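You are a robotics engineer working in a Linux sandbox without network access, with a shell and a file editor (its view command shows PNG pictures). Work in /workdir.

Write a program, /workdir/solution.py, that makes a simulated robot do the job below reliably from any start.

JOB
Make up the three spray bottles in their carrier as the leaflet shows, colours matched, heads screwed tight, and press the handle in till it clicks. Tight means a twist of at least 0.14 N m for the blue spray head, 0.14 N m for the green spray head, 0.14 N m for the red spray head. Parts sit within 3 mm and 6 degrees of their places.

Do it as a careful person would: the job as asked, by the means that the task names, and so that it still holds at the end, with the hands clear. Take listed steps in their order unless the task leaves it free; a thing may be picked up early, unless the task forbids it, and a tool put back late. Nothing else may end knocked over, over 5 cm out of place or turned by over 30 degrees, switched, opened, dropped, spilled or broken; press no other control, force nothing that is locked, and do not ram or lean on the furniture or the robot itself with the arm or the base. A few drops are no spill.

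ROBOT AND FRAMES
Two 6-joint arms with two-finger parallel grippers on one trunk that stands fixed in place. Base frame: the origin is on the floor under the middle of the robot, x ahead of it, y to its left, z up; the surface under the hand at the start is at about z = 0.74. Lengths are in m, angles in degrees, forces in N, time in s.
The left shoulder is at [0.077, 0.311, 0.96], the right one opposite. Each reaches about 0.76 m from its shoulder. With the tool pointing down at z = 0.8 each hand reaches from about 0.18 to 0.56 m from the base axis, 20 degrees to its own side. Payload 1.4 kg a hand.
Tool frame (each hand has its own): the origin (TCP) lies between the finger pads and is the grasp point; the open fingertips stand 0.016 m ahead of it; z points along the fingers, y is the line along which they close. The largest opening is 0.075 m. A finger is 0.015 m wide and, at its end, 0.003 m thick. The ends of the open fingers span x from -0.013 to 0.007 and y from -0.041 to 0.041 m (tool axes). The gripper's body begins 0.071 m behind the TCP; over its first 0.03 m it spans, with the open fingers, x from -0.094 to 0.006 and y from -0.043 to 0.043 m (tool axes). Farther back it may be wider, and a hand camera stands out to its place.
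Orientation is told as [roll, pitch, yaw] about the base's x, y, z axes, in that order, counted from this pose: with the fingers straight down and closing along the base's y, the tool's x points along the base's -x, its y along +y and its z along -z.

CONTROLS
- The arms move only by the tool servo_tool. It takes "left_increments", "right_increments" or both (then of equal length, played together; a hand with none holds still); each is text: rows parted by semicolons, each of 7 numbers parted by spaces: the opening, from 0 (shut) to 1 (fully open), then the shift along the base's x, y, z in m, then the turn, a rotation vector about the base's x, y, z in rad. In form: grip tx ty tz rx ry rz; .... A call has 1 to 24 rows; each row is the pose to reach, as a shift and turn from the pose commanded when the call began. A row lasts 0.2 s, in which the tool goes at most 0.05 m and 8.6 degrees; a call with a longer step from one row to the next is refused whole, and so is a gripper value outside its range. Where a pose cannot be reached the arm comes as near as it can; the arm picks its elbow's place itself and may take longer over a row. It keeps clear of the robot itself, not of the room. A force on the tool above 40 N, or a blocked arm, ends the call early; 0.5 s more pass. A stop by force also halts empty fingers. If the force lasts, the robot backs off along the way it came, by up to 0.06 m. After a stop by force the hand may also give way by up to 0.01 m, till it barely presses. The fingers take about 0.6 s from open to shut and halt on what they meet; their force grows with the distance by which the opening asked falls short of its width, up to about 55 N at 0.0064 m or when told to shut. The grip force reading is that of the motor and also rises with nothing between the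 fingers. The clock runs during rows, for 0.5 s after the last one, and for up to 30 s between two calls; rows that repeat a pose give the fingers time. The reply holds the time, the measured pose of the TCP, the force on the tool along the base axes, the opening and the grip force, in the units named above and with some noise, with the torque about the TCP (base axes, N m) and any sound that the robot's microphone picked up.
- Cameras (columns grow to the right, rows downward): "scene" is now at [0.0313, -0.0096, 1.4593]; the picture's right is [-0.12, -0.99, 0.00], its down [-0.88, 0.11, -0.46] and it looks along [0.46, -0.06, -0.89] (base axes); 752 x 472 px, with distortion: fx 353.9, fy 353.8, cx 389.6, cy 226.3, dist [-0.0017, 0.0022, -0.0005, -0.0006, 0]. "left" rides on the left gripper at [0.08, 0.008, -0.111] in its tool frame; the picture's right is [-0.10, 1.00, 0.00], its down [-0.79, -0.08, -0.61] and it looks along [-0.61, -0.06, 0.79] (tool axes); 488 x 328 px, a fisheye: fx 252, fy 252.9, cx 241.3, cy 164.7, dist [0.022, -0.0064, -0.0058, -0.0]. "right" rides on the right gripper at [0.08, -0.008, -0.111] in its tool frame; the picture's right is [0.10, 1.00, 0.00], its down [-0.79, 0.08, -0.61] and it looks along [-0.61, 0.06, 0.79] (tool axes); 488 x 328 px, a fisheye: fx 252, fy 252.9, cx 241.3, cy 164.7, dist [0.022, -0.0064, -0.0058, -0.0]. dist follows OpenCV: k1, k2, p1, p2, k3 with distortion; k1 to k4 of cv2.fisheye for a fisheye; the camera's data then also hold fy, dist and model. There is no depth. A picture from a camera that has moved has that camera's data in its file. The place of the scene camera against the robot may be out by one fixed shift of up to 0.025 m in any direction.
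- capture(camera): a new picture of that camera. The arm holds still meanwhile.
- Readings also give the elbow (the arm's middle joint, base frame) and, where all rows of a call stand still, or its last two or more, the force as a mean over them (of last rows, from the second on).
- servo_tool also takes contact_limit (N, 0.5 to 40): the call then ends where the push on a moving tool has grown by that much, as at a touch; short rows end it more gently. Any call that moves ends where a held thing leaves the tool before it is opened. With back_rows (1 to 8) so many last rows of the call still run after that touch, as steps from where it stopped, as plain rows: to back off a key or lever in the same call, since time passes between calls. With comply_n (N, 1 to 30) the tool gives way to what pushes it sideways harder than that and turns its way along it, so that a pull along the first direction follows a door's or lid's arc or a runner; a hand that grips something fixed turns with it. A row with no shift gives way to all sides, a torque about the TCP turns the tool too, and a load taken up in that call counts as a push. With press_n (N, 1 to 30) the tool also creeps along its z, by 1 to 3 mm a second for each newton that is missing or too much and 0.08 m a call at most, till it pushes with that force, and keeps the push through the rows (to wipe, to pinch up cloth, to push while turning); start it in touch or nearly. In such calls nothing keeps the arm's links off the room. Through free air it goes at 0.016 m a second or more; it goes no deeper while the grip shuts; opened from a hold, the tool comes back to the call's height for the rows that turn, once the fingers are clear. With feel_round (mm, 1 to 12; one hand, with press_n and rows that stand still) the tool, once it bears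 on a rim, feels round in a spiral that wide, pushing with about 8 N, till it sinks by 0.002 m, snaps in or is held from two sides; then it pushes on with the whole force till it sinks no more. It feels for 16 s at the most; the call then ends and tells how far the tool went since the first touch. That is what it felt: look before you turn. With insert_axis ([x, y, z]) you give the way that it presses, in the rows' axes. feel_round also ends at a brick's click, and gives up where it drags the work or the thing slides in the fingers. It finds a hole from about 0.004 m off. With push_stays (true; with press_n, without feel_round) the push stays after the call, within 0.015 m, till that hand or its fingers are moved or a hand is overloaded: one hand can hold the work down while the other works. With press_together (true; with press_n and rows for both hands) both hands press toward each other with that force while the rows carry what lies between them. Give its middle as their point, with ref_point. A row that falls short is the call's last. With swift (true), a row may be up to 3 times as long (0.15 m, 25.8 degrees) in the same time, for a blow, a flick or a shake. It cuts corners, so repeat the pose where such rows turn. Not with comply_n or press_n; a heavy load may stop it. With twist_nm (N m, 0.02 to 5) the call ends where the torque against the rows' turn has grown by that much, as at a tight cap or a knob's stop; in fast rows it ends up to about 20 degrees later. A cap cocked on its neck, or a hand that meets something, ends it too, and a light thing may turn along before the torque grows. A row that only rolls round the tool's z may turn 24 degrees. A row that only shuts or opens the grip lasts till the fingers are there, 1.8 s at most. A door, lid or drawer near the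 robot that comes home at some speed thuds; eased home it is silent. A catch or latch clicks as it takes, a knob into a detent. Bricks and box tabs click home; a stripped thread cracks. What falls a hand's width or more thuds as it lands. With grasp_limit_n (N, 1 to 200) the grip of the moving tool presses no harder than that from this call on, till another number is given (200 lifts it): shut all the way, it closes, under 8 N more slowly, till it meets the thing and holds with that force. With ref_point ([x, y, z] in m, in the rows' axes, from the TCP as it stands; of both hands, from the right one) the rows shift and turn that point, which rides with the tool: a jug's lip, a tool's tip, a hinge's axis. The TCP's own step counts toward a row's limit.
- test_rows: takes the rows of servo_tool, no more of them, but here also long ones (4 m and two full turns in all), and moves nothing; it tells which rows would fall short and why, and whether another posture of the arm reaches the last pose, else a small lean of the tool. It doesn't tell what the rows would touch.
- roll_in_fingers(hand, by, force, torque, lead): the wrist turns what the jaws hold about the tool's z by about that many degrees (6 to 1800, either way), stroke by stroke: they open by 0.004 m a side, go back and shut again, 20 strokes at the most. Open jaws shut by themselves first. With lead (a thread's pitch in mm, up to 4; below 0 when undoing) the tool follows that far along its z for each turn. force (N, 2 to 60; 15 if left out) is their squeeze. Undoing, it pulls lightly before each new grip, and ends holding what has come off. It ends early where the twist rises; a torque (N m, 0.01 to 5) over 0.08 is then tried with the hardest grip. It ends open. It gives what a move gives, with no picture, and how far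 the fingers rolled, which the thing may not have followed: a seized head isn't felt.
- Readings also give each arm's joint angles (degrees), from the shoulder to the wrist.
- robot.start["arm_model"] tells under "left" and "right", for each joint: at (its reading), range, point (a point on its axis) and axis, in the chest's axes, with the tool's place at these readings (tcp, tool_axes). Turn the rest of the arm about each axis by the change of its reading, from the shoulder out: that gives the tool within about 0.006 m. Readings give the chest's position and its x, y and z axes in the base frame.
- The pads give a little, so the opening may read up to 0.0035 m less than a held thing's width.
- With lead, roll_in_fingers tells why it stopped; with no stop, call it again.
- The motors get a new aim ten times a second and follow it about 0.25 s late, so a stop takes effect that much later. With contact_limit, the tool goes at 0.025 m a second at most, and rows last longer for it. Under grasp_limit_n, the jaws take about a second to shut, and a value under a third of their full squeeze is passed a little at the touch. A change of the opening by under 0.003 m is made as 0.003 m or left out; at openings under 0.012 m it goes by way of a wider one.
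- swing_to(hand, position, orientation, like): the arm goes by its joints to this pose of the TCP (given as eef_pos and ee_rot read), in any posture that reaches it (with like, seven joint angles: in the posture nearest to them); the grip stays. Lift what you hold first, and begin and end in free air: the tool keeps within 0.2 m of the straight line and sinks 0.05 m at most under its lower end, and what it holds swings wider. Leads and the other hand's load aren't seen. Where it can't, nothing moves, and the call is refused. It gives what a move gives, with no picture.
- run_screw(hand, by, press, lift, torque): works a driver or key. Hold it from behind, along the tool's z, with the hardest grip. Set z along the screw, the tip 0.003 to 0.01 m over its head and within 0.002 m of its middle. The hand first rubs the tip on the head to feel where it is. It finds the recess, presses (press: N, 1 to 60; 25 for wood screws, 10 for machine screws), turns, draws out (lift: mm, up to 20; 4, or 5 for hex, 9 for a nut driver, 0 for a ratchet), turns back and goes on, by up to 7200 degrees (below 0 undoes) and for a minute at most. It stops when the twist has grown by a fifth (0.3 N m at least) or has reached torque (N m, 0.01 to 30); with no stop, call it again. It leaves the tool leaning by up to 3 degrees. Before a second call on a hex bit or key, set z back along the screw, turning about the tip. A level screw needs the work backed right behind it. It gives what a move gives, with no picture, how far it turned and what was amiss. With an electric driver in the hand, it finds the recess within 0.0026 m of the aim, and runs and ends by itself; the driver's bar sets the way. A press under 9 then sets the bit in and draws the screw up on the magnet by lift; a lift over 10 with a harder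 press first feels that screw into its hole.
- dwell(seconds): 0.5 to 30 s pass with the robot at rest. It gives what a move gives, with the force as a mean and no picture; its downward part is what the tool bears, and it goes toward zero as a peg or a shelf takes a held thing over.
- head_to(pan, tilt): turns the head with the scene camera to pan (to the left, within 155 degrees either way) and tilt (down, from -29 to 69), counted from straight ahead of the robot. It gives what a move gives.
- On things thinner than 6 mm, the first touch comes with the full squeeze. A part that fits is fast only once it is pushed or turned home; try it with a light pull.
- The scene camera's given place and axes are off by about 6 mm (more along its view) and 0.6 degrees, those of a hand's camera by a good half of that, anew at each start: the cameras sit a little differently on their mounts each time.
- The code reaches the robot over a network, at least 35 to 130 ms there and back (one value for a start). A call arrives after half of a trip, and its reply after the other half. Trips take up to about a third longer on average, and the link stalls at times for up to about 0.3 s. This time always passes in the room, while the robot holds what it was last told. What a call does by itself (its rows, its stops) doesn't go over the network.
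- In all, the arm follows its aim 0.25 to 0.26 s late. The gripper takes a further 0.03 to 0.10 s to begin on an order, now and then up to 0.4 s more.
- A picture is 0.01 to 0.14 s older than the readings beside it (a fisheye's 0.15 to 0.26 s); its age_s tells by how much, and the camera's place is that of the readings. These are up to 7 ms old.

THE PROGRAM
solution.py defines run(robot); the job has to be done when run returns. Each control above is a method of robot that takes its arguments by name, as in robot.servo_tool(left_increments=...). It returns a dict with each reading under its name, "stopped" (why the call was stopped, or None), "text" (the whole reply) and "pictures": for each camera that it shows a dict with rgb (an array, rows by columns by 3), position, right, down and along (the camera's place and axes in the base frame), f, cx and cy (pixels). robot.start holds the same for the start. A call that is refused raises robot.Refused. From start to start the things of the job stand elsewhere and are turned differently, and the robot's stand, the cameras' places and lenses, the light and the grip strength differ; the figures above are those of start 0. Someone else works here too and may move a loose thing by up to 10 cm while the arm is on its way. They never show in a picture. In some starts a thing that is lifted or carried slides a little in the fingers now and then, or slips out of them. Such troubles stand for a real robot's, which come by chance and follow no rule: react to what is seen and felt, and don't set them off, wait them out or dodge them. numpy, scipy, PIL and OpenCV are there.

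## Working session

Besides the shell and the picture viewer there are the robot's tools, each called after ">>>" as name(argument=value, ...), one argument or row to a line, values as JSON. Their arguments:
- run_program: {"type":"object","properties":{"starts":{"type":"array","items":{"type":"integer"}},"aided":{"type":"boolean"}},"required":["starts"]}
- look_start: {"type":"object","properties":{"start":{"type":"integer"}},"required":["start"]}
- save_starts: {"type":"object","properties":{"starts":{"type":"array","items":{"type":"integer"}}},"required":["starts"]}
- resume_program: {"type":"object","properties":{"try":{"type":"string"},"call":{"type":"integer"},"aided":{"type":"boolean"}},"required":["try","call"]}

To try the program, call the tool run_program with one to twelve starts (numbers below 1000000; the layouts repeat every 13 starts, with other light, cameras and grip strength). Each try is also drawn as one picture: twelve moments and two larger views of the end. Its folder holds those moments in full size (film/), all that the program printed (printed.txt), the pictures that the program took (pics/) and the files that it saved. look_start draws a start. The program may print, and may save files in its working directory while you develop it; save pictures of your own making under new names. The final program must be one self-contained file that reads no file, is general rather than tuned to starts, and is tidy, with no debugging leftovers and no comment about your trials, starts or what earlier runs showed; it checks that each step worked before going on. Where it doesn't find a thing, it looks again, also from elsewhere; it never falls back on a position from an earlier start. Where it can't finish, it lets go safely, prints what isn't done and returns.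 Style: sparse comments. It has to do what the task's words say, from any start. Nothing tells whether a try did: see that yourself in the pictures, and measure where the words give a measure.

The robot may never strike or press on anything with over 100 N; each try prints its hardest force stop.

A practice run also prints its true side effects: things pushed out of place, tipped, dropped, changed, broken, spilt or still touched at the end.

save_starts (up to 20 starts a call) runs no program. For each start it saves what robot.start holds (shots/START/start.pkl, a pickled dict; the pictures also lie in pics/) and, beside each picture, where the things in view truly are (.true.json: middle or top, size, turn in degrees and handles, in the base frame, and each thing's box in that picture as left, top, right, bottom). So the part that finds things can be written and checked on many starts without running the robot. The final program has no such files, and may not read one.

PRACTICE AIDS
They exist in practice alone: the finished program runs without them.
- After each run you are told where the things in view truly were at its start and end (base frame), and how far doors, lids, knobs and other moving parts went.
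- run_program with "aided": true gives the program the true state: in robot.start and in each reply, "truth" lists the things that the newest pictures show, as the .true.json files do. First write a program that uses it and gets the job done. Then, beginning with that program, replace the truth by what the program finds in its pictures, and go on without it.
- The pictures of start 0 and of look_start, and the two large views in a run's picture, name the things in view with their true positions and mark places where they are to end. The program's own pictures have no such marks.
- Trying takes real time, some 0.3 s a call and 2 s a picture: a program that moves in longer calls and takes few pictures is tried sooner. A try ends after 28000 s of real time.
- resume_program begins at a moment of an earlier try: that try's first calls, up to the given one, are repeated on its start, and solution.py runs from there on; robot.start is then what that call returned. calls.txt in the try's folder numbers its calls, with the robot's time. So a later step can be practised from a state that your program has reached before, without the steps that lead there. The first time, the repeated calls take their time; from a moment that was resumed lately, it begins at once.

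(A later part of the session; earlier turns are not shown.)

```bash
cd /workdir; cat dev/src/0* dev/src/10* dev/src/20* dev/src/30*
```

```text
"""Makes up three spray bottles in their carrier with two arms and three cameras.

Poses are 4x4 matrices in the base frame, lengths in metres, angles in degrees.
"""
import math
from itertools import product

import cv2
import numpy as np
from scipy.sparse.csgraph import dijkstra
from scipy.spatial import ConvexHull
from scipy.spatial.distance import cdist
from scipy.spatial.transform import Rotation

MM = 1e-3
DEG = math.pi / 180


class Trouble(Exception):
    """A step did not work; the caller may look again and retry."""


# ---------------------------------------------------------------- geometry

def turn(axis, angle):
    angle = np.asarray(angle, float) * DEG
    out = np.zeros(angle.shape + (4, 4))
    i, j = (axis + 1) % 3, (axis + 2) % 3
    out[..., axis, axis] = out[..., 3, 3] = 1
    out[..., i, i] = out[..., j, j] = np.cos(angle)
    out[..., j, i] = np.sin(angle)
    out[..., i, j] = -out[..., j, i]
    return out


def rx(angle):
    return turn(0, angle)


def ry(angle):
    return turn(1, angle)


def rz(angle):
    return turn(2, angle)


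def shift(x=0.0, y=0.0, z=0.0):
    x, y, z = np.broadcast_arrays(x, y, z)
    out = np.zeros(x.shape + (4, 4)) + np.eye(4)
    out[..., 0, 3], out[..., 1, 3], out[..., 2, 3] = x, y, z
    return out


def inv(pose):
    out = np.zeros_like(pose)
    out[..., :3, :3] = np.swapaxes(pose[..., :3, :3], -1, -2)
    out[..., :3, 3:] = -out[..., :3, :3] @ pose[..., :3, 3:]
    out[..., 3, 3] = 1
    return out


def apply(pose, points):
    return points @ np.swapaxes(pose[..., :3, :3], -1, -2) + pose[..., None, :3, 3]


def pose_of(twist):
    out = np.eye(4)
    out[:3, :3] = cv2.Rodrigues(np.array(twist[3:], float))[0]
    out[:3, 3] = twist[:3]
    return out


def twist_of(pose):
    return np.concatenate([pose[..., :3, 3], Rotation.from_matrix(pose[..., :3, :3]).as_rotvec()], -1)


def spread(lengths, angles):
    """Standard deviations of a pose, given in mm and degrees."""
    return np.r_[np.ones(3) * lengths * MM, np.ones(3) * angles * DEG]


def norm(vectors):
    return np.sqrt((vectors * vectors).sum(-1))


def unit(vectors):
    return vectors / (norm(vectors)[..., None] + 1e-12)


def wrap(angle):
    return (angle + 180) % 360 - 180


def bearing(vector):
    return np.arctan2(vector[..., 1], vector[..., 0]) / DEG


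def lean(pose):
    return math.acos(np.clip(pose[2, 2], -1, 1)) / DEG


def grid(*values):
    return np.array(list(product(*values)), float).T


DOWN = ry(180)


# ---------------------------------------------------------------- shapes of the things, in mm

RED, GREEN, BLUE, DARK, GREY, WHITE, BEIGE, UNKNOWN = range(8)
COLOURS = {RED: 'red', GREEN: 'green', BLUE: 'blue'}


def lathe(*profile, at=(0, 0), sides=24):
    """Corners of a round piece from (radius, height) pairs."""
    angle = np.arange(sides) * 2 * math.pi / sides
    ring = np.c_[np.cos(angle), np.sin(angle)] / (1 - (math.pi / sides) ** 2 / 6)
    return np.vstack([np.c_[ring * radius + at, np.full(sides, z)] for radius, z in profile])


def slab(*profile):
    """Corners of a piece that is symmetric in y from (x, z, width) triples."""
    return np.array([(x, side * width / 2, z) for x, z, width in profile for side in (-1, 1)])


def loft(*sections):
    """Corners of a piece along x from (x, bottom, top, width, corner radius) sections."""
    angles = np.array([11, 45, 79]) * DEG
    return np.array([(x, side * (width / 2 - radius + radius * math.cos(a)), z + up * radius * (math.sin(a) - 1))
                     for x, bottom, top, width, radius in sections
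                     for side, (z, up), a in product((-1, 1), ((bottom, -1), (top, 1)), angles)])


def box(xs, ys, zs):
    return grid(xs, ys, zs).T


class Shape:
    """A union of shaded convex pieces: its planes serve collisions and rays, its edges serve vision."""

    def __init__(self, *pieces, step=3.0):
        planes, edges, self.starts = [], [], []
        for shade, corners in pieces:
            corners = np.asarray(corners, float) * MM
            hull = ConvexHull(corners)
            bounds = np.r_[np.c_[np.eye(3), -corners.max(0)], np.c_[-np.eye(3), corners.min(0)]]
            self.starts.append(sum(map(len, planes)))
            planes.append(np.unique(np.r_[hull.equations, bounds].round(6) + 0.0, axis=0))
            normals = hull.equations[:, :3]
            for face, k in product(range(len(normals)), range(3)):
                other = hull.neighbors[face, k]
                a, b = corners[np.delete(hull.simplices[face], k)]
                if other > face and normals[face] @ normals[other] < 1 - 1e-7:
                    count = max(1, round(norm(b - a) / MM / step))
                    rest = np.r_[(b - a) / count, normals[face], normals[other], shade]
                    edges += [np.r_[a + (b - a) * (i + .5) / count, rest] for i in range(count)]
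        self.planes = np.vstack(planes).astype(np.float32)
        self.shades = np.array([shade for shade, _ in pieces])
        self.points, self.along, self.face_a, self.face_b, shades = np.hsplit(np.array(edges), [3, 6, 9, 12])
        self.edge_shades = shades[:, 0].astype(int)
        vertices = np.vstack([corners for _, corners in pieces]) * MM
        self.corners = box(*zip(vertices.min(0), vertices.max(0)))
        self.centre = self.corners.mean(0)
        self.radius = norm(vertices - self.centre).max()
        self.skin = self.points[np.unique(np.floor(self.points / .009), axis=0, return_index=True)[1]]

    def distance(self, points):
        """A lower bound of the signed distance."""
        heights = self.planes[:, :3] @ points.T.astype(np.float32) + self.planes[:, 3:]
        return np.maximum.reduceat(heights, self.starts).min(0)

    def cast(self, eye, rays):
        """For each ray, the multiple of it at which it meets the shape, and the shade there."""
        slope = self.planes[:, :3] @ rays.T.astype(np.float32)
        slope[slope == 0] = 1e-12
        cross = -(self.planes[:, :3] @ eye.astype(np.float32) + self.planes[:, 3])[:, None] / slope
        enter = np.maximum.reduceat(np.where(slope < 0, cross, -np.inf), self.starts)
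        leave = np.minimum.reduceat(np.where(slope > 0, cross, np.inf), self.starts)
        enter[(enter > leave) | (leave < 0)] = np.inf
        return enter.min(0), self.shades[enter.argmin(0)]


def tube_pieces(z=0):
    return [(WHITE, lathe((3, z), (3, z + 112), sides=12)), (DARK, lathe((4.8, z + 112), (8.6, z + 117), (9.3, z + 122))),
            (DARK, lathe((12, z + 122), (12, z + 124.4))), (DARK, lathe((6.2, z + 124.4), (6.2, z + 137)))]


def bottle_shape(colour, with_tube=False):
    top = tube_pieces(11)[2:] if with_tube else [(GREY, lathe((9.5, 133), (9.5, 133.05)))]
    return Shape((WHITE, lathe((24.5, 0), (25.8, 10.3))), (colour, lathe((26.1, 10.3), (26.1, 88))),
                 (WHITE, lathe((25.8, 88), (25.8, 92), (22, 104.5))), (WHITE, lathe((13, 104.5), (13, 133))), *top)


def ring_shape(colour):
    outer, inner = (lathe((radius, 0), (radius, 10.6)).reshape(2, 24, 3) for radius in (19.8, 14.6))
    sectors = (np.hstack([outer[:, [i - 2, i - 1, i]], inner[:, [i - 2, i]]]).reshape(-1, 3) for i in range(0, 24, 2))
    return Shape(*((colour, corners) for corners in sectors))


def head_shape(colour):
    """The nozzle points along x; the origin is the middle of the collar's rim."""
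    waist = (12.3, 29.2)
    return Shape((colour, lathe((16.9, 0), (16.7, 16.2), waist)),
                 (colour, np.r_[lathe(waist), slab((-22.3, 44.5, 14.2), (19.4, 46.3, 12.1), (-5, 47, 23.3))]),
                 (colour, loft((-31, 50, 62.7, 18, 3.6), (-20, 42.8, 64.6, 23.2, 5.5), (-.6, 41.6, 65.6, 22.6, 7.3),
                               (39.4, 45.3, 64.7, 17.2, 4.8))),
                 (WHITE, loft((39.4, 46.6, 63.6, 16.2, 3.5), (50.3, 46.6, 63.6, 16.2, 3.5))),
                 (WHITE, slab((20.7, 45, 11.4), (33.1, 45, 11.4), (28.1, 22, 11.4), (35.8, 22, 11.4))),
                 (WHITE, slab((28.1, 22, 11.4), (35.8, 22, 11.4), (38.3, .4, 11.4), (42.6, 2.4, 11.4))))


TUBE = Shape(*tube_pieces())
HANDLE = Shape((DARK, lathe((7.1, 0), (7.1, 205))),
               (DARK, lathe((9.3, -41.5), (10.8, -39.5), (10.8, 39.5), (9.3, 41.5))[:, ::-1] + [0, 0, 210]))
WELLS = {RED: rz(-30) @ shift(.058, 0, .005), GREEN: rz(-150) @ shift(.058, 0, .005), BLUE: rz(90) @ shift(.058, 0, .005)}
CARRIER = Shape((GREY, lathe((97, 0), (97, 38), (95, 39.9), sides=48)), (DARK, lathe((7.2, 39.9), (7.2, 40))),
                *((colour, lathe((34.6, 39.9), (34.6, 40), at=well[:2, 3] / MM, sides=48)) for colour, well in WELLS.items()))

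# The bench's frame lies on the middle of its board; x points to the leaflet.
BOARD_TOP = .749
FIXTURES = {
    'board': [(BEIGE, box((-260, 260), (-390, 390), (-9, 0)))],
    'tube stand': [(WHITE, box((-25, 25), (165, 340), (0, 45)))],
    'handle stand': [(WHITE, box((-49, 41), (-265, -175), (0, 30)))],
    'rack': [(WHITE, box((-185, -115), (-365, -145), (0, 8)))]
    + [(WHITE, lathe((10.5, 8), (10.5, 20), at=(-150, y), sides=12)) for y in (-330, -255, -180)],
    'leaflet': [(UNKNOWN, slab((68, 0, 420), (165, 266, 420), (175, 266, 420), (200, 0, 420)) + [0, 30, 0])],
    'feeder': [(UNKNOWN, box((-5, 130), (435, 565), (-9, 70)))]}
BENCH = Shape(*(piece for pieces in FIXTURES.values() for piece in pieces), step=6)
SURROUNDINGS = {
    'table': box((-1000, 1000), (-1500, 1500), (-200, -9)),
    'wall': box((350, 900), (-1500, 1500), (-9, 900)),
    'left clutter': box((-250, 200), (620, 1500), (-9, 60)),
    'right clutter': box((-250, 200), (-1500, -620), (-9, 60)),
    'left leaflet': slab((60, 0, 800), (160, 300, 800), (300, 300, 800), (300, 0, 800)) + [0, 1080, 0],
    'right leaflet': slab((60, 0, 800), (160, 300, 800), (300, 300, 800), (300, 0, 800)) - [0, 1080, 0]}
TUBE_PLACES = [shift(0, y, .005) for y in (.19, .25, .31)]
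HANDLE_PLACE = shift(-.005, -.22, .005) @ rz(90)
TRUNK = Shape((UNKNOWN, lathe((50, 700), (50, 1380), sides=8)), (UNKNOWN, box((-200, 130), (-400, 400), (700, 890))), step=500)


class Thing:
    def __init__(self, name, kind, shape, colour=None, pose=None):
        self.name, self.kind, self.shape, self.colour, self.pose = name, kind, shape, colour, pose
        self.seat = None
        self.riders = []

    @property
    def centre(self):
        return apply(self.pose, self.shape.centre)[0]

    def move(self, pose):
        for rider in self.riders:
            rider.move(pose @ inv(self.pose) @ rider.pose)
        self.pose = pose


# ---------------------------------------------------------------- arms

JOINT_LOW = np.array([-148, -88, 2, -88, 2, -118.])
JOINT_HIGH = np.array([173, 118, 175, 88, 178, 118.])
UPPER_ARM, FOREARM, ELBOW_BEND = .264, math.hypot(.245, .06), math.atan2(.06, .245)
WRIST_TO_TCP = shift(.044, 0, .1663)
LINK_MASSES = ((1, 1.4, (0, 0, .132)), (2, 1.0, (.1225, 0, .03)), (3, .45, (0, 0, -.037)),
               (4, .4, (0, 0, -.02)), (5, .75, (-.036, 0, -.0863)))
SAG = np.array([0, .032, -.007, .381, .206, 0])  # degrees per N m that the readings miss
STIFFNESS = np.array([280, 280, 280, 14, 12, 12.]) * DEG
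FRICTION = np.array([.04, .12, .1, .27, .3, .29])
FULL_OPENING = .075


def finger_balls():
    balls = []
    for z, low, high, thick, count in ((14.5, -6, 7, 3, 3), (10, -9.5, 7.5, 3.6, 4), (5, -13, 8, 4.4, 4),
                                       (0, -17, 8, 5, 5), (-6, -23, 8, 6.5, 5), (-13, -29, 9, 9, 5),
                                       (-21, -37, 9, 11.5, 5), (-30, -47, 10, 16, 4), (-41, -60, 10, 22, 4),
                                       (-53, -82, 10, 29, 4), (-64, -98, 10, 33, 4)):
        balls += [(x, thick / 2, z, thick / 2) for x in np.linspace(low + thick / 2, high - thick / 2, count)]
    return np.array(balls) * MM


FINGER = finger_balls()
PALM = np.array([(x, y, -80, 18) for x in (-82, -58, -32, -7) for y in (-31, 0, 31)]
                + [(-44, 0, z, 36) for z in (-105, -135, -165, -190)]
                + [(20, 0, -90, 12), (40, 0, -100, 12), (60, 0, -110, 13), (90, 0, -120, 28)]) * MM
LINK_BALLS = {3: np.array([(0, 0, 0, 45), (0, 0, -40, 42), (42, 0, -74, 36), (35, 0, -30, 36)]) * MM,
              2: np.array([(x, 0, 60 * min(1, x / 60), 42) for x in (0, 40, 80, 120, 160, 200)]) * MM,
              1: np.array([(0, 0, z, 45) for z in (60, 110, 160, 210)]) * MM}


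HAND = np.vstack([FINGER, FINGER * [1, -1, 1, 1], PALM])
JAW_SIDE = np.r_[np.ones(len(FINGER)), -np.ones(len(FINGER)), np.zeros(len(PALM))]


def hand_balls(opening):
    """Balls (x, y, z, radius) that fill the gripper."""
    return HAND + np.asarray(opening)[..., None, None] * JAW_SIDE[:, None] * [0, .5, 0, 0]


def moved(pose, balls):
    centres = apply(pose, balls[..., :3])
    return np.concatenate([centres, np.broadcast_to(balls[..., 3:], centres.shape[:-1] + (1,))], -1)


def read_pose(reply, side):
    pose = shift(*reply[side + '_eef_pos'])
    pose[:3, :3] = Rotation.from_euler('xyz', reply[side + '_ee_rot'], degrees=True).as_matrix()
    return pose @ DOWN


def picture_pose(picture):
    pose = shift(*picture['position'])
    pose[:3, :3] = Rotation.from_matrix(np.c_[picture['right'], picture['down'], picture['along']]).as_matrix()
    return pose


class Arm:
    """Kinematics of one arm. Joint values are the true ones unless they are called readings."""

    ERRORS = np.r_[.3, .5, .5, 4, 4, 4, np.full(3, .02), spread(5, .4)]

    def __init__(self, side, start):
        self.side, self.sign = side, 1 if side == 'right' else -1
        self.base = np.array([.06, -.3 * self.sign, .96])
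        self.errors = np.zeros(15)  # joint offsets, shift of the base, camera mount
        self.given_mount = inv(read_pose(start, side)) @ picture_pose(start['pictures'][side])
        self.command = read_pose(start, side)
        self.opening = start[side + '_opening']
        self.jaws = self.opening
        self.held, self.hold = None, None  # the thing in the fingers and its pose in the tool's frame
        self.lag = np.zeros(6)
        self.way = np.zeros(6)
        self.update(start)

    def update(self, reply):
        self.readings = self.solve(read_pose(reply, self.side), self.base)
        self.opening = reply[self.side + '_opening']
        self.force = np.array(reply.get(self.side + '_mean force', reply[self.side + '_force']))
        self.torque = np.array(reply[self.side + '_ft_torque'])

    def links(self, q, base=None):
        q = np.moveaxis(q, -1, 0)
        steps = (shift(*(self.base + self.errors[6:9] if base is None else base)) @ rz(self.sign * q[0]),
                 shift(.02) @ ry(q[1]), shift(z=UPPER_ARM) @ ry(q[2] - 90), shift(.245, 0, .06) @ ry(q[3] - 90),
                 shift(z=-.074) @ rx(-self.sign * (q[4] - 90)), rz(-self.sign * q[5]) @ DOWN @ WRIST_TO_TCP)
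        frames = [steps[0]]
        for step in steps[1:]:
            frames.append(frames[-1] @ step)
        return frames

    def tool(self, q):
        return self.links(q)[5]

    def solve(self, pose, base=None):
        """Joint values for tool poses; not a number where the arm is too short."""
        wrist = pose @ inv(WRIST_TO_TCP)
        place = wrist[..., :3, 3] - (self.base + self.errors[6:9] if base is None else base)
        heading = bearing(place)
        m = rz(-heading) @ wrist @ DOWN
        pitch = np.arctan2(m[..., 0, 2], m[..., 2, 2])
        out = np.hypot(place[..., 0], place[..., 1]) - .02 + .074 * np.sin(pitch)
        up = place[..., 2] + .074 * np.cos(pitch)
        with np.errstate(invalid='ignore'):
            elbow = np.arccos((out ** 2 + up ** 2 - UPPER_ARM ** 2 - FOREARM ** 2) / (2 * UPPER_ARM * FOREARM))
        q1 = np.arctan2(out, up) - np.arctan2(FOREARM * np.sin(elbow), UPPER_ARM + FOREARM * np.cos(elbow))
        q2 = elbow + ELBOW_BEND
        q4 = math.pi / 2 + self.sign * np.arcsin(np.clip(m[..., 1, 2], -1, 1))
        q5 = -self.sign * np.arctan2(m[..., 1, 0], m[..., 1, 1])
        return np.stack([self.sign * heading * DEG, q1, q2, pitch + math.pi - q1 - q2, q4, q5], -1) / DEG

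    def freedom(self, q):
        """Degrees left to the nearest joint limit, awkward wrist or straight elbow."""
        readings = q - self.errors[:6]
        low = np.maximum(JOINT_LOW, [-75, -88, 27, -88, 15, -118])
        high = np.minimum(JOINT_HIGH, [100, 118, 175, 88, 165, 118])
        return np.nan_to_num(np.minimum(readings - low, high - readings).min(-1), nan=-99)

    def axes(self, q):
        frames = self.links(q)
        ways = [frames[0][:3, 2] * self.sign, frames[1][:3, 1], frames[2][:3, 1], frames[3][:3, 1],
                frames[4][:3, 0] * -self.sign, frames[5][:3, 2] * self.sign]
        return np.array(ways), np.array([frames[i][:3, 3] for i in (0, 1, 2, 3, 4, 4)]), frames

    def torques(self, q, force):
        """Joint torques from a force on the TCP."""
        ways, places, frames = self.axes(q)
        return (ways * np.cross(frames[5][:3, 3] - places, force)).sum(1)

    def sag(self, q):
        ways, places, frames = self.axes(q)
        torque = np.zeros(6)
        for link, mass, centre in LINK_MASSES:
            lever = apply(frames[link], np.array(centre)) - places
            torque += 9.81 * mass * (lever[:, 0] * ways[:, 1] - lever[:, 1] * ways[:, 0]) * (np.arange(6) <= link)
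        return SAG * torque

    def true_joints(self, readings):
        return readings + self.errors[:6] + self.sag(readings)

    def readings_for(self, q):
        return q - self.errors[:6] - self.sag(q - self.errors[:6])

    @property
    def q(self):
        return self.true_joints(self.readings)

    @property
    def pose(self):
        return self.tool(self.q)

    @property
    def mount(self):
        return self.given_mount @ pose_of(self.errors[9:])

    def picture_readings(self, picture):
        return self.solve(picture_pose(picture) @ inv(self.given_mount), self.base)

    def balls(self, q, opening):
        frames = self.links(q)
        return np.concatenate([moved(frames[5], hand_balls(opening))]
                              + [moved(frames[link], balls) for link, balls in LINK_BALLS.items()], -2)cat: 'dev/src/0*': No such file or directory
```

```bash
cd /workdir; cat dev/src/40*
```

```text
# ---------------------------------------------------------------- vision

LIGHT, YELLOW = 3, 4
CHANNELS = np.array([[1, -.5, -.5], [-.5, 1, -.5], [-.5, -.5, 1], [.3, .4, .3], [.7, .3, -1]], np.float32)
HAND_VIEW_NOISE, SCENE_VIEW_NOISE = spread(.5, .12), spread(2.5, .3)


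def contrast(inside, outside):
    """The channel that tells two shades apart, and its sign (0 if it may go either way)."""
    if inside in COLOURS or outside in COLOURS:
        return (inside, 1) if inside in COLOURS else (outside, -1)
    if min(inside, outside) <= GREY:
        return LIGHT, -1 if inside < outside else 1
    if BEIGE in (inside, outside):
        return YELLOW, 1 if inside == BEIGE else -1
    return LIGHT, 0


CONTRAST = np.array([[contrast(a, b) for b in range(8)] for a in range(8)])


class View:
    """A picture, the pose of its camera, and what of the robot stands in it."""

    def __init__(self, picture, pose, noise, balls):
        self.picture, self.pose, self.noise = picture, pose, noise
        self.rgb = np.ascontiguousarray(picture['rgb'])
        self.height, self.width = self.rgb.shape[:2]
        self.focal = np.array([picture['f'], picture.get('fy', picture['f'])])
        self.middle = np.array([picture['cx'], picture['cy']])
        self.fisheye = picture.get('model') == 'fisheye'
        self.dist = np.array(picture.get('dist', np.zeros(5)), float)
        self.level = max(40.0, np.percentile(self.rgb[::8, ::8, 1], 80))
        self.soft = self.soft_masks()
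        self.robot = np.full((self.height, self.width), 9, np.float32)
        local = apply(inv(pose), balls[:, :3])
        depth = norm(local)
        pixels = self.project(local)
        for i in np.argsort(-depth):
            if local[i, 2] > balls[i, 3] * .8 and depth[i] > .045 and abs(pixels[i]).max() < 3000:
                radius = self.focal[0] * (balls[i, 3] + .002) / (depth[i] if self.fisheye else local[i, 2])
                cv2.circle(self.robot, tuple(map(int, pixels[i].round())), int(radius * 1.1 + 1), float(depth[i]), -1)

    def soft_masks(self):
        """Per channel, a picture in which a clear step of that channel is one of 100."""
        image = cv2.GaussianBlur(self.rgb.astype(np.float32), (0, 0), .6)
        bright = image[::6, ::6].reshape(-1, 3)
        bright = bright[(bright.min(1) > .6 * bright.max(1)) & (bright[:, 1] > .6 * self.level)]
        if len(bright) > 50:
            image *= (np.median(bright / bright[:, 1:2], 0) / [1.04, 1, .93]) ** -.7
        r, g, b = cv2.split(image + .06 * self.level)
        masks = [np.clip(((r - g - abs(g - b)) / r - .17) / .17, 0, 1), np.clip(((g - np.maximum(r, b)) / g - .08) / .13, 0, 1),
                 np.clip(((b - np.maximum(r, g)) / b - .11) / .15, 0, 1), np.log((r + g + b) / 3 / self.level) / .35,
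                 np.clip((r - b) / r, -.05, .32) / .1]
        return (np.stack(masks) * 100).astype(np.int16)

    def project(self, local):
        k = self.dist
        if self.fisheye:
            radius = np.hypot(local[:, 0], local[:, 1]) + 1e-12
            angle = np.arctan2(radius, local[:, 2])
            s = np.minimum(angle, 1.3) ** 2
            flat = local[:, :2] * (angle * (1 + s * (k[0] + s * (k[1] + s * (k[2] + s * k[3])))) / radius)[:, None]
        else:
            flat = local[:, :2] / np.maximum(local[:, 2:], 1e-3)
            s = np.minimum((flat * flat).sum(1), 3)[:, None]
            flat = flat * (1 + s * (k[0] + s * (k[1] + s * k[4])) + 2 * (flat @ k[[3, 2]])[:, None]) + s * k[[3, 2]]
        return flat * self.focal + self.middle

    def pixels(self, points):
        return self.project(apply(inv(self.pose), points))

    def ray(self, pixel):
        flat = (pixel - self.middle) / self.focal
        for _ in range(4):
            angle = norm(flat) + 1e-12
            local = np.r_[flat * math.sin(angle) / angle, math.cos(angle)] if self.fisheye else np.r_[flat, 1]
            flat = flat + (pixel - self.project(local[None])[0]) / self.focal
        return self.pose[:3, :3] @ unit(local)

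    def shows(self, pixels, depth, border=3):
        inside = ((pixels > border) & (pixels < [self.width - border - 1, self.height - border - 1])).all(1)
        u, v = np.where(inside[:, None], pixels, 0).round().astype(int).T
        return inside & (self.robot[v, u] > depth + .004)


def first_hits(eye, rays, scene):
    """Where each ray first meets one of the (shape, pose) pairs, and the shade there."""
    reach, shade = np.full(len(rays), np.inf), np.full(len(rays), UNKNOWN)
    ways = unit(rays)
    for shape, pose in scene:
        to_centre = pose[:3, :3] @ shape.centre + pose[:3, 3] - eye
        near = np.flatnonzero(to_centre @ to_centre - np.maximum(ways @ to_centre, 0) ** 2 < shape.radius ** 2)
        if len(near):
            hit, tone = shape.cast((eye - pose[:3, 3]) @ pose[:3, :3], rays[near] @ pose[:3, :3])
            shade[near] = np.where(hit < reach[near], tone, shade[near])
            reach[near] = np.minimum(hit, reach[near])
    return reach, shade


class Outline:
    """Samples along the edges that a posed shape should show in a view."""

    def __init__(self, view, shape, pose, others, camera=None):
        camera = view.pose if camera is None else camera
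        eye = camera[:3, 3]
        sight = shape.points - (eye - pose[:3, 3]) @ pose[:3, :3]
        on = np.flatnonzero((shape.face_a * sight).sum(1) * (shape.face_b * sight).sum(1) < 0)
        out = np.cross(shape.along[on], unit(sight[on]))
        length = norm(out)
        out = unit(out) * np.sign((out * (shape.face_a[on] + shape.face_b[on])).sum(1))[:, None] @ pose[:3, :3].T
        points, shade = apply(pose, shape.points[on]), shape.edge_shades[on]
        depth = norm(points - eye)
        rays = points + out * .0008 - eye
        reach, behind = first_hits(eye, rays, [(shape, pose)])
        own = np.flatnonzero(((reach - 1) * depth > -.002) & (behind != shade))
        points, out, shade, depth, length = points[own], out[own], shade[own], depth[own], length[own]
        other_reach, other = first_hits(eye, rays[own], others)
        behind = np.where(other_reach < reach[own], other, behind[own])
        to_camera = inv(camera)
        pixels = view.project(apply(to_camera, points))
        step = (view.project(apply(to_camera, points + out * MM)) - pixels) / MM
        scale = norm(step) + 1e-9
        weight = np.minimum(length * scale / 2, 1.5) * np.where(shade == WHITE, .5, 1)
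        seen = view.shows(pixels, depth) & ((other_reach - 1) * depth > -.008) & (behind != shade)
        self.total = weight.sum() + 1e-9
        self.points, self.out, self.pixels, self.scale = points[seen], out[seen], pixels[seen], scale[seen]
        self.normal, self.weight = step[seen] / self.scale[:, None], weight[seen]
        self.channel, self.sign = CONTRAST[shade[seen], behind[seen]].T
        self.view, self.share = view, self.weight.sum() / self.total

    def match(self, radius=0.0):
        """How well the edges stand in the picture (0 to 1) at the best pixel shift within radius (m)."""
        if len(self.weight) < 6:
            return 0.0, np.zeros(2)
        view, scale = self.view, np.median(self.scale)
        pitch = max(1.0, radius * scale / 11)
        span = np.arange(-int(radius * scale / pitch), int(radius * scale / pitch) + 1) * pitch
        shifts = np.stack(np.meshgrid(span, span), -1).reshape(-1, 2).round()
        shifts = shifts[norm(shifts) <= radius * scale + 1]
        some = slice(None, None, 1 + len(self.weight) // 90 if radius else 1)
        gap = self.normal[some] * max(1.5, .0015 * scale, pitch * .8)
        offsets = (shifts @ [1, view.width]).astype(int)[:, None] + self.channel[some] * view.width * view.height
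        inner, outer = (view.soft.take(((self.pixels[some] + side * gap).round() @ [1, view.width]).astype(int) + offsets,
                                       mode='clip') for side in (-1, 1))
        step = np.where(self.sign[some] == 0, 2 * abs(inner - outer), self.sign[some] * (inner - outer))
        scores = np.clip(step / 100, -.5, 1) @ self.weight[some] / self.weight[some].sum()
        best = np.argmax(scores - .02 * norm(shifts) / (radius * scale + 1))
        return scores[best] * self.share / (.25 + .75 * self.share), shifts[best]

    def search(self, window, offset):
        """Distance (px) along each normal to the edge in the picture, and how clear that edge is (0 to 1)."""
        span = np.arange(-window - 1, window + 1.01, .5)
        where = ((self.pixels + offset)[:, None] + self.normal[:, None] * span[:, None]).astype(np.float32)
        colours = cv2.remap(self.view.rgb, where, None, cv2.INTER_LINEAR, borderMode=cv2.BORDER_REPLICATE)
        profile = (colours @ CHANNELS[self.channel][:, :, None])[..., 0]
        drop = profile[:, :-2] - profile[:, 2:]
        drop = np.where(self.sign[:, None] == 0, abs(drop), drop * self.sign[:, None]) / self.view.level
        rows = np.arange(len(drop))
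        peak = 1 + (drop[:, 1:-1] * (1 - .5 * (span[2:-2] / window) ** 2)).argmax(1)
        height = drop[rows, peak]
        around = np.clip(peak[:, None] + np.arange(-3, 4), 0, drop.shape[1] - 1)
        mass = np.maximum(drop[rows[:, None], around] - .5 * height[:, None], 0) + 1e-9
        distance = (span[1:-1][around] * mass).sum(1) / mass.sum(1)
        return distance + self.normal @ offset, np.clip((height - .012) / .06, 0, 1)


class Guess:
    """A pose with its uncertainty, stated in the axes of an anchor frame."""

    def __init__(self, thing, pose, sigma, anchor=None):
        self.thing, self.start, self.sigma = thing, pose, sigma
        self.anchor = shift(*pose[:3, 3]) if anchor is None else anchor
        self.pose, self.covariance, self.score, self.support = pose, np.diag(sigma ** 2), 0.0, 0.0


def lever(outline, frame):
    out = outline.out @ frame[:3, :3]
    return np.c_[out, np.cross(apply(inv(frame), outline.points), out)] * outline.scale[:, None]


def fit(guesses, views, things, radius=0.0, windows=(5, 4, 3, 2.5, 2, 2), wanted=None):
    """Moves the guesses till their outlines lie on the edges in the views; radius (m) is for a first coarse shift."""
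    fixed = [(t.shape, t.pose) for t in things if t.pose is not None and all(t is not g.thing for g in guesses)]
    sigma = np.concatenate([g.sigma for g in guesses] + [np.r_[view.noise, .25] for view in views])
    state = np.zeros(len(sigma))
    pairs = [(i, j) for i, j in product(range(len(guesses)), range(len(views)))
             if wanted is None or wanted(guesses[i].thing, views[j])]

    def outlines():
        for i, j in pairs:
            first = 6 * len(guesses) + 7 * j
            camera = views[j].pose @ pose_of(state[first:first + 6])
            others = fixed + [(g.thing.shape, g.pose) for g in guesses if g is not guesses[i]]
            outline = Outline(views[j], guesses[i].thing.shape, guesses[i].pose, others, camera)
            if len(outline.weight) > 5:
                yield guesses[i], outline, camera, np.r_[6 * i:6 * i + 6, first:first + 7]

    normal = np.diag(sigma ** -2.0)
    for count, window in enumerate(windows):
        blocks = []
        for guess, outline, camera, index in outlines():
            offset = outline.match(radius)[1] if radius and not count else np.zeros(2)
            distance, clear = outline.search(window, offset)
            frame = guess.pose @ inv(guess.start) @ guess.anchor
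            jacobian = np.c_[lever(outline, frame), -lever(outline, camera), np.ones(len(clear))]
            blocks.append((index, jacobian, distance - state[index[-1]], clear * outline.weight, offset.any()))
        step = np.zeros(len(sigma))
        for rounds, tolerance in enumerate((window, window / 2.5, window / 4)):
            normal, gradient = np.diag(sigma ** -2.0), -state / sigma ** 2
            for index, jacobian, distance, weight, shifted in blocks:
                miss = (distance - jacobian @ step[index]) * (rounds > 0 or not shifted)
                weighted = jacobian.T * (weight / (1 + (miss / tolerance) ** 2) ** 2 / (.35 * window) ** 2)
                normal[np.ix_(index, index)] += weighted @ jacobian
                gradient[index] += weighted @ distance
            step = np.linalg.solve(normal, gradient)
        state += step
        for i, guess in enumerate(guesses):
            guess.pose = guess.anchor @ pose_of(state[6 * i:6 * i + 6]) @ inv(guess.anchor) @ guess.start
    covariance = np.linalg.inv(normal)
    for i, guess in enumerate(guesses):
        guess.covariance, guess.score, guess.support = covariance[6 * i:6 * i + 6, 6 * i:6 * i + 6], 0.0, 0.0
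    for guess, outline, _, _ in outlines():
        weight = outline.weight.sum()
        guess.score += (outline.match()[0] - guess.score) * weight / (guess.support + weight)
        guess.support += weight
    return guesses


def blobs(view, colour):
    """Middle and radius (px) of each patch of a colour."""
    mask = cv2.morphologyEx((view.soft[colour] > 50).astype(np.uint8), cv2.MORPH_CLOSE, np.ones((3, 3), np.uint8))
    _, _, stats, middles = cv2.connectedComponentsWithStats(mask)
    return [(middle, max(stat[2:4]) / 2, stat[4]) for stat, middle in zip(stats[1:], middles[1:]) if stat[4] >= 10]


def on_level(view, pixel, height):
    ray, eye = view.ray(pixel), view.pose[:3, 3]
    return eye + ray * (height - eye[2]) / min(ray[2], -.02)


YAWS = np.arange(0, 360, 15)
# For each kind: resting poses over the board, the middle of its coloured part, and the leeway in them.
RESTS = {
    'ring': ([np.eye(4)], (0, 0, .0055), spread((20, 20, 3), (9, 9, 1))),
    'bottle': ([np.eye(4), *(shift(z=.022) @ rz(YAWS) @ ry(90))], (0, 0, .048), spread((20, 20, 4), (1.5, 1.5, 10))),
    'head': ([*(shift(z=.008) @ rz(YAWS)), *(shift(z=.019) @ rz(YAWS) @ rx(97)), *(shift(z=.019) @ rz(YAWS) @ rx(-97))],
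             (0, 0, .036), spread((20, 20, 5), (8, 8, 12)))}


def detect(thing, view, things, allowed, keep=3):
    """Guesses, best first, of where a loose coloured part rests in a view."""
    rests, middle, sigma = RESTS[thing.kind]
    others = [(t.shape, t.pose) for t in things if t.pose is not None and t is not thing]
    eye, found = view.pose[:3, 3], []
    for pixel, size, area in blobs(view, thing.colour):
        place = on_level(view, pixel, BOARD_TOP + .02)
        metres = norm(place - eye) / view.focal[0]
        if not allowed(place) or not 6e-5 < area * metres ** 2 < .02:
            continue
        radius = .012 + abs(size * metres - (.02 if thing.kind == 'ring' else .036))
        for rest in rests:
            spot = apply(rest, np.array(middle))[0]
            pose = shift(*(on_level(view, pixel, BOARD_TOP + spot[2]) - spot)) @ rest
            score, offset = Outline(view, thing.shape, pose, others).match(radius)
            place = on_level(view, pixel + offset, BOARD_TOP + spot[2])
            if score > .15 and allowed(place):
                found.append((score, shift(*(place - spot)) @ rest, shift(*place)))
    found.sort(key=lambda item: -item[0])
    guesses = [fit([Guess(thing, pose, sigma, anchor)], [view], things)[0] for _, pose, anchor in found[:keep]]
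    return sorted(guesses, key=lambda guess: -guess.score)


def detect_carrier(carrier, view, things):
    """The carrier, found by its three coloured rims."""
    eye, top = view.pose[:3, 3], BOARD_TOP + .04
    rims = []
    for colour in COLOURS:
        places = [(on_level(view, pixel, top), size) for pixel, size, _ in blobs(view, colour)]
        rims.append([place[:2] for place, size in places if .016 < size * norm(place - eye) / view.focal[0] < .07])
    model = np.array([complex(*WELLS[colour][:2, 3]) for colour in COLOURS])
    found = []
    for a, b in ((0, 1), (1, 2), (2, 0)):
        for first, second in product(rims[a], rims[b]):
            turned = complex(*(second - first)) / (model[b] - model[a])
            if abs(abs(turned) - 1) < .3:
                middle = complex(*(first + second)) / 2 - turned * (model[a] + model[b]) / 2
                scaled = eye + (np.array([middle.real, middle.imag, top]) - eye) / abs(turned) ** .5
                pose = shift(*scaled) @ rz(np.angle(turned, deg=True)) @ shift(z=-.04)
                found.append((Outline(view, CARRIER, pose, []).match(.012)[0], pose))
    found.sort(key=lambda item: -item[0])
    guesses = [fit([Guess(carrier, pose, spread(30, (5, 5, 10)), pose)], [view], things, .012, (9, 7, 5, 4, 3, 2, 2))[0]
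               for _, pose in found[:2]]
    return max(guesses, key=lambda guess: guess.score, default=None)


def detect_bench(view, carrier):
    """The bench's frame, found by the outlines of its board and stands."""
    bench, found = Thing('bench', 'fixture', BENCH), []
    for yaw in range(-60, 61, 3):
        pose = shift(*carrier.pose[:2, 3], BOARD_TOP) @ rz(yaw) @ shift(.11)
        score, offset = Outline(view, BENCH, pose, [(CARRIER, carrier.pose)]).match(.11)
        middle = pose[:3, 3]
        found.append((score, shift(*(on_level(view, view.pixels(middle[None])[0] + offset, BOARD_TOP) - middle)) @ pose))
    found.sort(key=lambda item: -item[0])
    guesses = [fit([Guess(bench, pose, spread((30, 30, 2), (.3, .3, 5)))], [view], [carrier], 0, (12, 10, 8, 6, 4, 3, 2))[0]
               for _, pose in found[:5]]
    return max(guesses, key=lambda guess: guess.score)


def calibrate(sightings, carrier_pose):
    """Fits the arms' errors and the carrier's pose to (arm, readings, camera pose, guess) sightings of the carrier."""
    arms = list({arm: None for arm, *_ in sightings})
    data = [(arm, readings + arm.sag(readings), inv(camera) @ guess.pose, np.linalg.cholesky(np.linalg.inv(guess.covariance)).T)
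            for arm, readings, camera, guess in sightings]

    def adopt(x):
        for i, arm in enumerate(arms):
            arm.errors = x[3 + 15 * i:18 + 15 * i] * Arm.ERRORS
        return carrier_pose @ shift(*x[:2] * .02) @ rz(x[2] * 2)

    def misses(x):
        pose = adopt(x)
        return np.array([root @ twist_of(inv(arm.tool(q + arm.errors[:6]) @ arm.mount @ seen) @ pose)
                         for arm, q, seen, root in data])

    x = np.zeros(3 + 15 * len(arms))
    for tolerance in (300, 60, 20, 8, 5, 5):
        miss = misses(x)
        weight = (1 / np.hypot(1, norm(miss) / tolerance)).repeat(6)
        jacobian = np.array([(misses(x + step) - miss).ravel() * 1e3 * weight for step in np.eye(len(x)) * 1e-3])
        x -= np.linalg.solve(jacobian @ jacobian.T + np.eye(len(x)), jacobian @ (miss.ravel() * weight) + x)
    return norm(misses(x)), adopt(x)
```

```bash
cd /workdir; cat dev/src/50* dev/src/55*
```

```text
# ---------------------------------------------------------------- clearance and routes

def clearance(balls, things, cap=.03):
    """The least gap between each set of balls and the things, up to cap."""
    flat = balls.reshape(-1, 4)
    x, y, z, radius = np.ascontiguousarray(flat.T)
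    gap, reach = np.full(len(flat), cap), radius + cap
    for thing in things:
        corners = apply(thing.pose, thing.shape.corners)
        low, high = corners.min(0), corners.max(0)
        near = np.flatnonzero((z - reach < high[2]) & (y + reach > low[1]) & (y - reach < high[1])
                              & (x + reach > low[0]) & (x - reach < high[0]))
        for part in np.split(near, range(8000, len(near), 8000)) if len(near) else ():
            distance = thing.shape.distance(apply(inv(thing.pose), flat[part, :3]))
            gap[part] = np.minimum(gap[part], distance - radius[part])
    return gap.reshape(balls.shape[:-1]).min(-1)


def separation(balls, others):
    """The least gap between each set of balls and one other set."""
    flat = balls.reshape((-1,) + balls.shape[-2:])
    gaps = [(cdist(one[:, :3], others[:, :3]) - one[:, 3:] - others[:, 3]).min() for one in flat]
    return np.array(gaps).reshape(balls.shape[:-2])


def skin_balls(thing):
    return np.c_[thing.shape.skin, np.full(len(thing.shape.skin), MM)]


def travel(a, b):
    return norm((a - b) * [1.3, 1, 1, .7, .7, .5])


def find_route(arm, goal, gap_at, margin):
    """Joint waypoints from where the arm is to goal; gap_at rates joint values."""
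    ends = np.array([arm.q, goal])
    end_tools, end_gaps = arm.tool(ends), gap_at(ends)

    def free(path):
        tools = arm.tool(path)[:, None]
        away = norm(tools[..., :3, 3] - end_tools[:, :3, 3]) + .05 * norm(tools[..., :3, 0] - end_tools[:, :3, 0])
        return gap_at(path) >= np.minimum(margin, (np.minimum(end_gaps - .0015, end_gaps * .7) + .15 * away).min(1))

    def passable(a, b):
        return free(np.linspace(a, b, 3 + int(travel(a, b) / 1.3))[1:-1]).all()

    if passable(*ends):
        return ends
    rng = np.random.default_rng(0)
    tools = arm.tool(np.linspace(*ends, 5))
    lifted = [arm.solve(shift(z=up) @ tools @ shift(z=-back)) for up, back in product((0, .04, .09, .15), (0, .04, .1))]
    scattered = ends[0] + rng.random((200, 1)) * (goal - ends[0]) + rng.normal(size=(200, 6)) * [15, 20, 20, 25, 20, 25]
    nodes = np.vstack(lifted[1:] + [np.linspace(*ends, 3) * [1, 0, 0, 0, 1, 1] + PARK * [0, 1, 1, 1, 0, 0], scattered])
    nodes = nodes[arm.freedom(nodes) > 1]
    nodes = np.vstack([ends, nodes[free(nodes)][:90]])
    lengths = travel(nodes[:, None], nodes) + 5
    lengths[0, 1] = lengths[1, 0] = np.inf
    checked = set()
    for _ in range(400):
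        previous = dijkstra(lengths, indices=1, return_predecessors=True)[1]
        if previous[0] < 0:
            break
        chain = [0]
        while chain[-1] != 1:
            chain.append(previous[chain[-1]])
        for a, b in zip(chain, chain[1:]):
            if (a, b) not in checked and not passable(nodes[a], nodes[b]):
                lengths[a, b] = lengths[b, a] = np.inf
                break
            checked.add((a, b))
        else:
            return nodes[chain]
    return None


def rate(arm, tools, opening, things):
    """Cost of tool paths (path, waypoint, 4, 4); infinite where out of reach or in collision."""
    q = arm.solve(tools)
    freedom = arm.freedom(q).min(1)
    smooth = (np.nan_to_num(abs(np.diff(q, axis=1))) < 60).all((1, 2))
    good = np.flatnonzero((freedom > 2.5) & smooth)
    opening = np.broadcast_to(opening, len(tools))
    gap = np.full(len(tools), .02)
    for step in range(tools.shape[1]):
        if len(good):
            gap[good] = np.minimum(gap[good], clearance(arm.balls(q[good, step], opening[good]), things, .02))
            good = good[gap[good] > .001]
    cost = np.full(len(tools), np.inf)
    cost[good] = 2.5 * np.exp(-gap[good] / .005) + 1.5 * np.exp(-freedom[good] / 8)
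    return cost


def viewpoints(arm, target, distances):
    """Joint values from which the hand's camera looks at a point, past the fingertips."""
    yaw, tilt, roll, distance = grid(range(-80, 81, 20), range(-15, 91, 15), range(-90, 91, 45), distances)
    aim = arm.mount[:3, 3] + distance[:, None] * [-math.sin(22 * DEG), 0, math.cos(22 * DEG)]
    q = arm.solve(shift(*target) @ rz(bearing(target - arm.base) + yaw) @ ry(-tilt) @ DOWN @ rz(roll) @ shift(*-aim.T))
    return q[arm.freedom(q) > 6]


def telling_views(arm, q, carrier_pose, count):
    """Of these joint values, those whose views of the carrier say most about the arm's errors, in a short tour."""
    def seen(errors):
        camera = shift(*errors[6:9]) @ arm.tool(q + errors[:6]) @ arm.mount @ pose_of(errors[9:])
        return inv(camera) @ carrier_pose

    plain = seen(np.zeros(15))
    size = np.maximum(norm(plain[:, :3, 3]) / .25, 1)[:, None, None]
    jacobian = np.stack([twist_of(inv(plain) @ seen(step)) for step in np.diag(Arm.ERRORS) * .01], -1) * 100
    jacobian /= spread(.8, .25)[:, None] * size
    information, chosen = np.eye(15), []
    for _ in range(count):
        totals = information + np.swapaxes(jacobian, 1, 2) @ jacobian
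        doubt = np.einsum('nij,ij->n', np.linalg.inv(totals), 1e-3 * np.diag([0] * 9 + [8e3] * 3 + [0] * 3)
                          + np.einsum('nki,nkj->ij', jacobian, jacobian) / len(q) / 20)
        doubt[chosen] = np.inf
        chosen.append(np.argmin(doubt))
        information = totals[chosen[-1]]
    tour = [arm.q]
    while chosen:
        tour.append(q[chosen.pop(np.argmin(travel(q[chosen], tour[-1])))])
    return tour[1:]


# ---------------------------------------------------------------- grasps and hand-overs

APPROACH = shift(z=[0, -.015, -.03, -.05])
SPINS = rz(YAWS)
LIFTS = {'bottle': .05, 'ring': .04, 'tube': .06, 'head': .04, 'handle': .045}
HAND_OVER_COST = 3.0


def pinch(x, z, tilt, depth):
    """The tool across y at a point of a part (mm), which lies depth mm ahead of the TCP."""
    return shift(x * MM, 0, z * MM) @ ry(-tilt) @ DOWN @ shift(z=-depth * MM)


def rim_pinch(floor, tilt):
    """A pinch on a low round rim, with the fingertips' lowest corner at floor."""
    return pinch(0, floor + 7 * math.cos(tilt * DEG) + 7 * abs(math.sin(tilt * DEG)), tilt, 9)


def bottle_grasps():
    for tilt in range(-130, 131, 10):
        yield pinch(0, 121, tilt, 4), 25, 8, abs(tilt) / 150
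    for z, tilt in product((40, 74), (*range(45, 136, 15), *range(-135, -44, 15))):
        yield pinch(0, z, tilt, 0), 52, 8, .8 + abs(abs(tilt) - 90) / 150


def ring_grasps():
    for tilt in range(-80, 81, 10):
        yield rim_pinch(2.5, tilt), 39, 6, abs(tilt) / 100
        yield shift(z=.0106) @ rx(180) @ rim_pinch(2.5, tilt), 39, 6, abs(tilt) / 100


def tube_grasps():
    for tilt in range(-80, 81, 10):
        yield rim_pinch(126.5, tilt), 12, 9, abs(tilt) / 150
    for z, tilt in product((65, 92), (*range(45, 136, 15), *range(-135, -44, 15))):
        yield pinch(0, z, tilt, 5), 6, 9, .5 + abs(abs(tilt) - 90) / 150


def head_grasps():
    for flip, tilt in product((0, 180), range(-120, 121, 10)):
        sign = -1 if flip else 1
        yield rz(flip) @ pinch(-7 * sign, 53, tilt, 4), 24, 8, abs(tilt) / 200
        if tilt % 20 == 0:
            yield rz(flip) @ pinch(28 * sign, 55, tilt, 6), 20, 8, 1 + abs(tilt) / 200
    for spin, tilt in product(YAWS, range(-135, 136, 15)):
        yield rz(spin) @ pinch(0, 9, tilt, 7), 33, 5, .5


def handle_grasps():
    for flip, roll, tilt in product((0, 180), range(-90, 91, 15), range(-60, 61, 15)):
        yield rz(flip) @ shift(z=.21) @ rx(roll) @ pinch(0, 0, tilt, 3), 21, 8, (abs(roll) + abs(tilt)) / 200
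    for spin, z, tilt in product(range(0, 360, 30), (120, 160, 183), (*range(50, 131, 20), -70, -90, -110)):
        yield rz(spin) @ pinch(0, z, tilt, 3), 14, 8, .6


class Grasps:
    """The ways to hold a kind of part: tool poses in its frame, jaw widths and openings, and costs."""

    def __init__(self, shape, options, round_part):
        poses, width, gap, cost = map(np.array, zip(*options))
        width, opening = width * MM, (width + 2 * gap) * MM
        part = [Thing('part', 'part', shape, pose=np.eye(4))]
        free = clearance(moved(poses[:, None] @ APPROACH, hand_balls(opening)[:, None]), part).min(1)
        good = np.flatnonzero((free > .002) & (clearance(moved(poses, hand_balls(width)), part) > -.002))
        self.spins = SPINS if round_part else SPINS[:1]
        self.poses = (self.spins @ poses[good, None]).reshape(-1, 4, 4)
        self.width, self.opening, self.cost = (values[good].repeat(len(self.spins))
                                               for values in (width, opening, cost + np.exp(-free / .002) * 2))


GRASPS = {'bottle': Grasps(bottle_shape(RED), bottle_grasps(), True), 'ring': Grasps(ring_shape(RED), ring_grasps(), True),
          'tube': Grasps(TUBE, tube_grasps(), True), 'head': Grasps(head_shape(RED), head_grasps(), False),
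          'handle': Grasps(HANDLE, handle_grasps(), False)}


def cheapest(cost, count):
    order = np.argsort(cost)[:count]
    return order[np.isfinite(cost[order])]


class Plan:
    """Chooses hands and grasps that take a part along one of its entry paths (path, waypoint, 4, 4)."""

    def __init__(self, cell, thing, entries):
        self.cell, self.thing, self.entries, self.grasps = cell, thing, entries, GRASPS[thing.kind]
        self.obstacles = cell.resting(thing)
        grasps, spins = self.grasps, len(self.grasps.spins)
        self.placing = {arm: grasps.cost + self.place_costs(arm, grasps.poses[::spins], grasps.opening[::spins]).min(1).repeat(spins)
                        for arm in cell.arms}

    def place_costs(self, arm, grips, openings):
        tools = self.entries[None, :, ::-1] @ grips[:, None, None]
        tools = np.concatenate([tools[:, :, :1] @ APPROACH[2], tools], 2)
        cost = rate(arm, tools.reshape(-1, *tools.shape[2:]), np.repeat(openings, len(self.entries)), self.obstacles)
        return cost.reshape(len(grips), -1)

    def pick_costs(self, arm):
        tools = self.thing.pose @ self.grasps.poses
        lifted = shift(z=LIFTS[self.thing.kind]) @ tools
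        tools = np.concatenate([lifted[:, None], tools[:, None] @ APPROACH], 1)
        return rate(arm, tools, self.grasps.opening, self.obstacles)

    def pick(self, arms):
        """The cheapest (cost, arm, grasp) to start with."""
        costs = {arm: self.pick_costs(arm) for arm in arms}
        best = min(((cost + self.placing[arm]).min(), i, (cost + self.placing[arm]).argmin())
                   for i, (arm, cost) in enumerate(costs.items()))
        best = (best[0], arms[best[1]], best[2])
        for hops, (arm, cost) in product((1, 2), costs.items()):
            cost = cost + self.grasps.cost
            for _ in range(5):
                index = cost.argmin()
                if cost[index] + hops * HAND_OVER_COST + 1.5 >= best[0]:
                    break
                total = cost[index] + self.hand_over(arm, self.grasps.poses[index], self.grasps.width[index], hops)[0]
                if total < best[0]:
                    best = (total, arm, index)
                alike = norm(self.grasps.poses[:, :3, 2] - self.grasps.poses[index, :3, 2]) < .45
                cost[alike & (self.grasps.width == self.grasps.width[index])] = np.inf
        return best

    def hands_apart(self, grip, width, indices):
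        """Cost of taking the part by these grasps from a hand that holds it by grip."""
        grasps = self.grasps
        taking = moved(grasps.poses[indices, None] @ APPROACH[[0, 2]], hand_balls(grasps.opening[indices])[:, None])
        gap = separation(taking, moved(grip, hand_balls(width))).min(1)
        free = np.flatnonzero(gap > .003)
        leaving = moved(grip @ APPROACH[[0, 2]], hand_balls(width + .012)).reshape(-1, 4)
        gap[free] = np.minimum(gap[free], separation(moved(grasps.poses[indices[free]], hand_balls(grasps.width[indices[free]])), leaving))
        return np.where(gap > .003, 3 * np.exp(-np.maximum(gap, 0) / .005), np.inf)

    def hand_over(self, giver, grip, width, hops):
        """The cheapest (cost, giver's tool pose, taker's grasp) that gets the part placed in so many hand-overs."""
        taker, grasps = self.cell.other(giver), self.grasps
        value = self.placing[taker]
        if hops == 2:
            value, every = np.full(len(value), np.inf), np.arange(0, len(value), 1 + len(value) // 500)
            for last in cheapest(self.placing[giver], 60)[::10]:
                value[every] = np.minimum(value[every], self.placing[giver][last] + grasps.cost[every] + HAND_OVER_COST
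                                          + self.hands_apart(grasps.poses[last], grasps.width[last], every))
        indices = cheapest(value, 700)
        if len(indices):
            cost = value[indices] + self.hands_apart(grip, width, indices)
            indices, cost = indices[cheapest(cost, 150)], cost[cheapest(cost, 150)]
        best = (np.inf, None, None)
        if not len(indices):
            return best
        meetings, ease = self.meetings(giver)
        meeting, lot = np.zeros((len(indices), 3), int), np.zeros((len(indices), 3))
        for i, index in enumerate(indices):
            freedom = taker.freedom(taker.solve(meetings @ (inv(grip) @ grasps.poses[index])))
            total = np.where(freedom > 6, ease + 1.5 * np.exp(-np.maximum(freedom, 0) / 12), np.inf)
            meeting[i] = np.argsort(total)[[0, 3, 12]]
            lot[i] = cost[i] + total[meeting[i]]
        for flat in cheapest(lot.ravel(), 60):
            if lot.flat[flat] + HAND_OVER_COST >= best[0]:
                break
            index, tool = indices[flat // 3], meetings[meeting.flat[flat]]
            total = lot.flat[flat] + HAND_OVER_COST + self.meeting_cost(giver, tool, grip, width, index)
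            if total < best[0] and (hops == 1 or self.hand_over(taker, grasps.poses[index], grasps.width[index], 1)[0] < np.inf):
                best = (total, tool, index)
                if hops == 2:
                    break
        return best

    def meetings(self, giver):
        """Tool poses over the board, between the arms, in which the giver may offer a part."""
        places = grid((.3, .36, .42, .48), (-.07, 0, .07), (.9, .96, 1.02)).T
        room = clearance(np.c_[places, np.zeros(len(places))][:, None], self.obstacles, .12)
        short = np.maximum(-.22 - apply(inv(self.cell.bench), places)[:, 0], 0)
        cost = (.12 - room) * 30 + short * 20 + places @ [4, 0, 4] + abs(places[:, 1]) * 3
        chosen = np.argsort(cost)[[0, 1, 3, 6]]
        which, yaw, tilt, roll = grid(chosen, range(-60, 61, 15), range(0, 106, 15), range(-105, 106, 15))
        place = places[which.astype(int)]
        tools = shift(*place.T) @ rz(bearing(place - giver.base) + yaw) @ ry(-tilt) @ DOWN @ rz(roll)
        freedom = giver.freedom(giver.solve(tools))
        good = freedom > 8
        return tools[good], 1.5 * np.exp(-freedom[good] / 12) + cost[which.astype(int)][good] - cost.min()

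    def meeting_cost(self, giver, tool, grip, width, index):
        taker, opening = self.cell.other(giver), self.grasps.opening[index]
        leaving, taking = tool @ APPROACH, tool @ inv(grip) @ self.grasps.poses[index] @ APPROACH
        cost = rate(giver, leaving[None], width + .012, self.obstacles)[0] + rate(taker, taking[None], opening, self.obstacles)[0]
        if cost < np.inf:
            one, two = giver.balls(giver.solve(tool), width), taker.balls(taker.solve(taking[0]), opening)
            gap = min(separation(one[len(HAND):], two), separation(two[len(HAND):], one),
                      clearance(moved(tool @ inv(grip), skin_balls(self.thing)), self.obstacles))
            cost += 0 if gap > .02 else np.inf
        return cost
```

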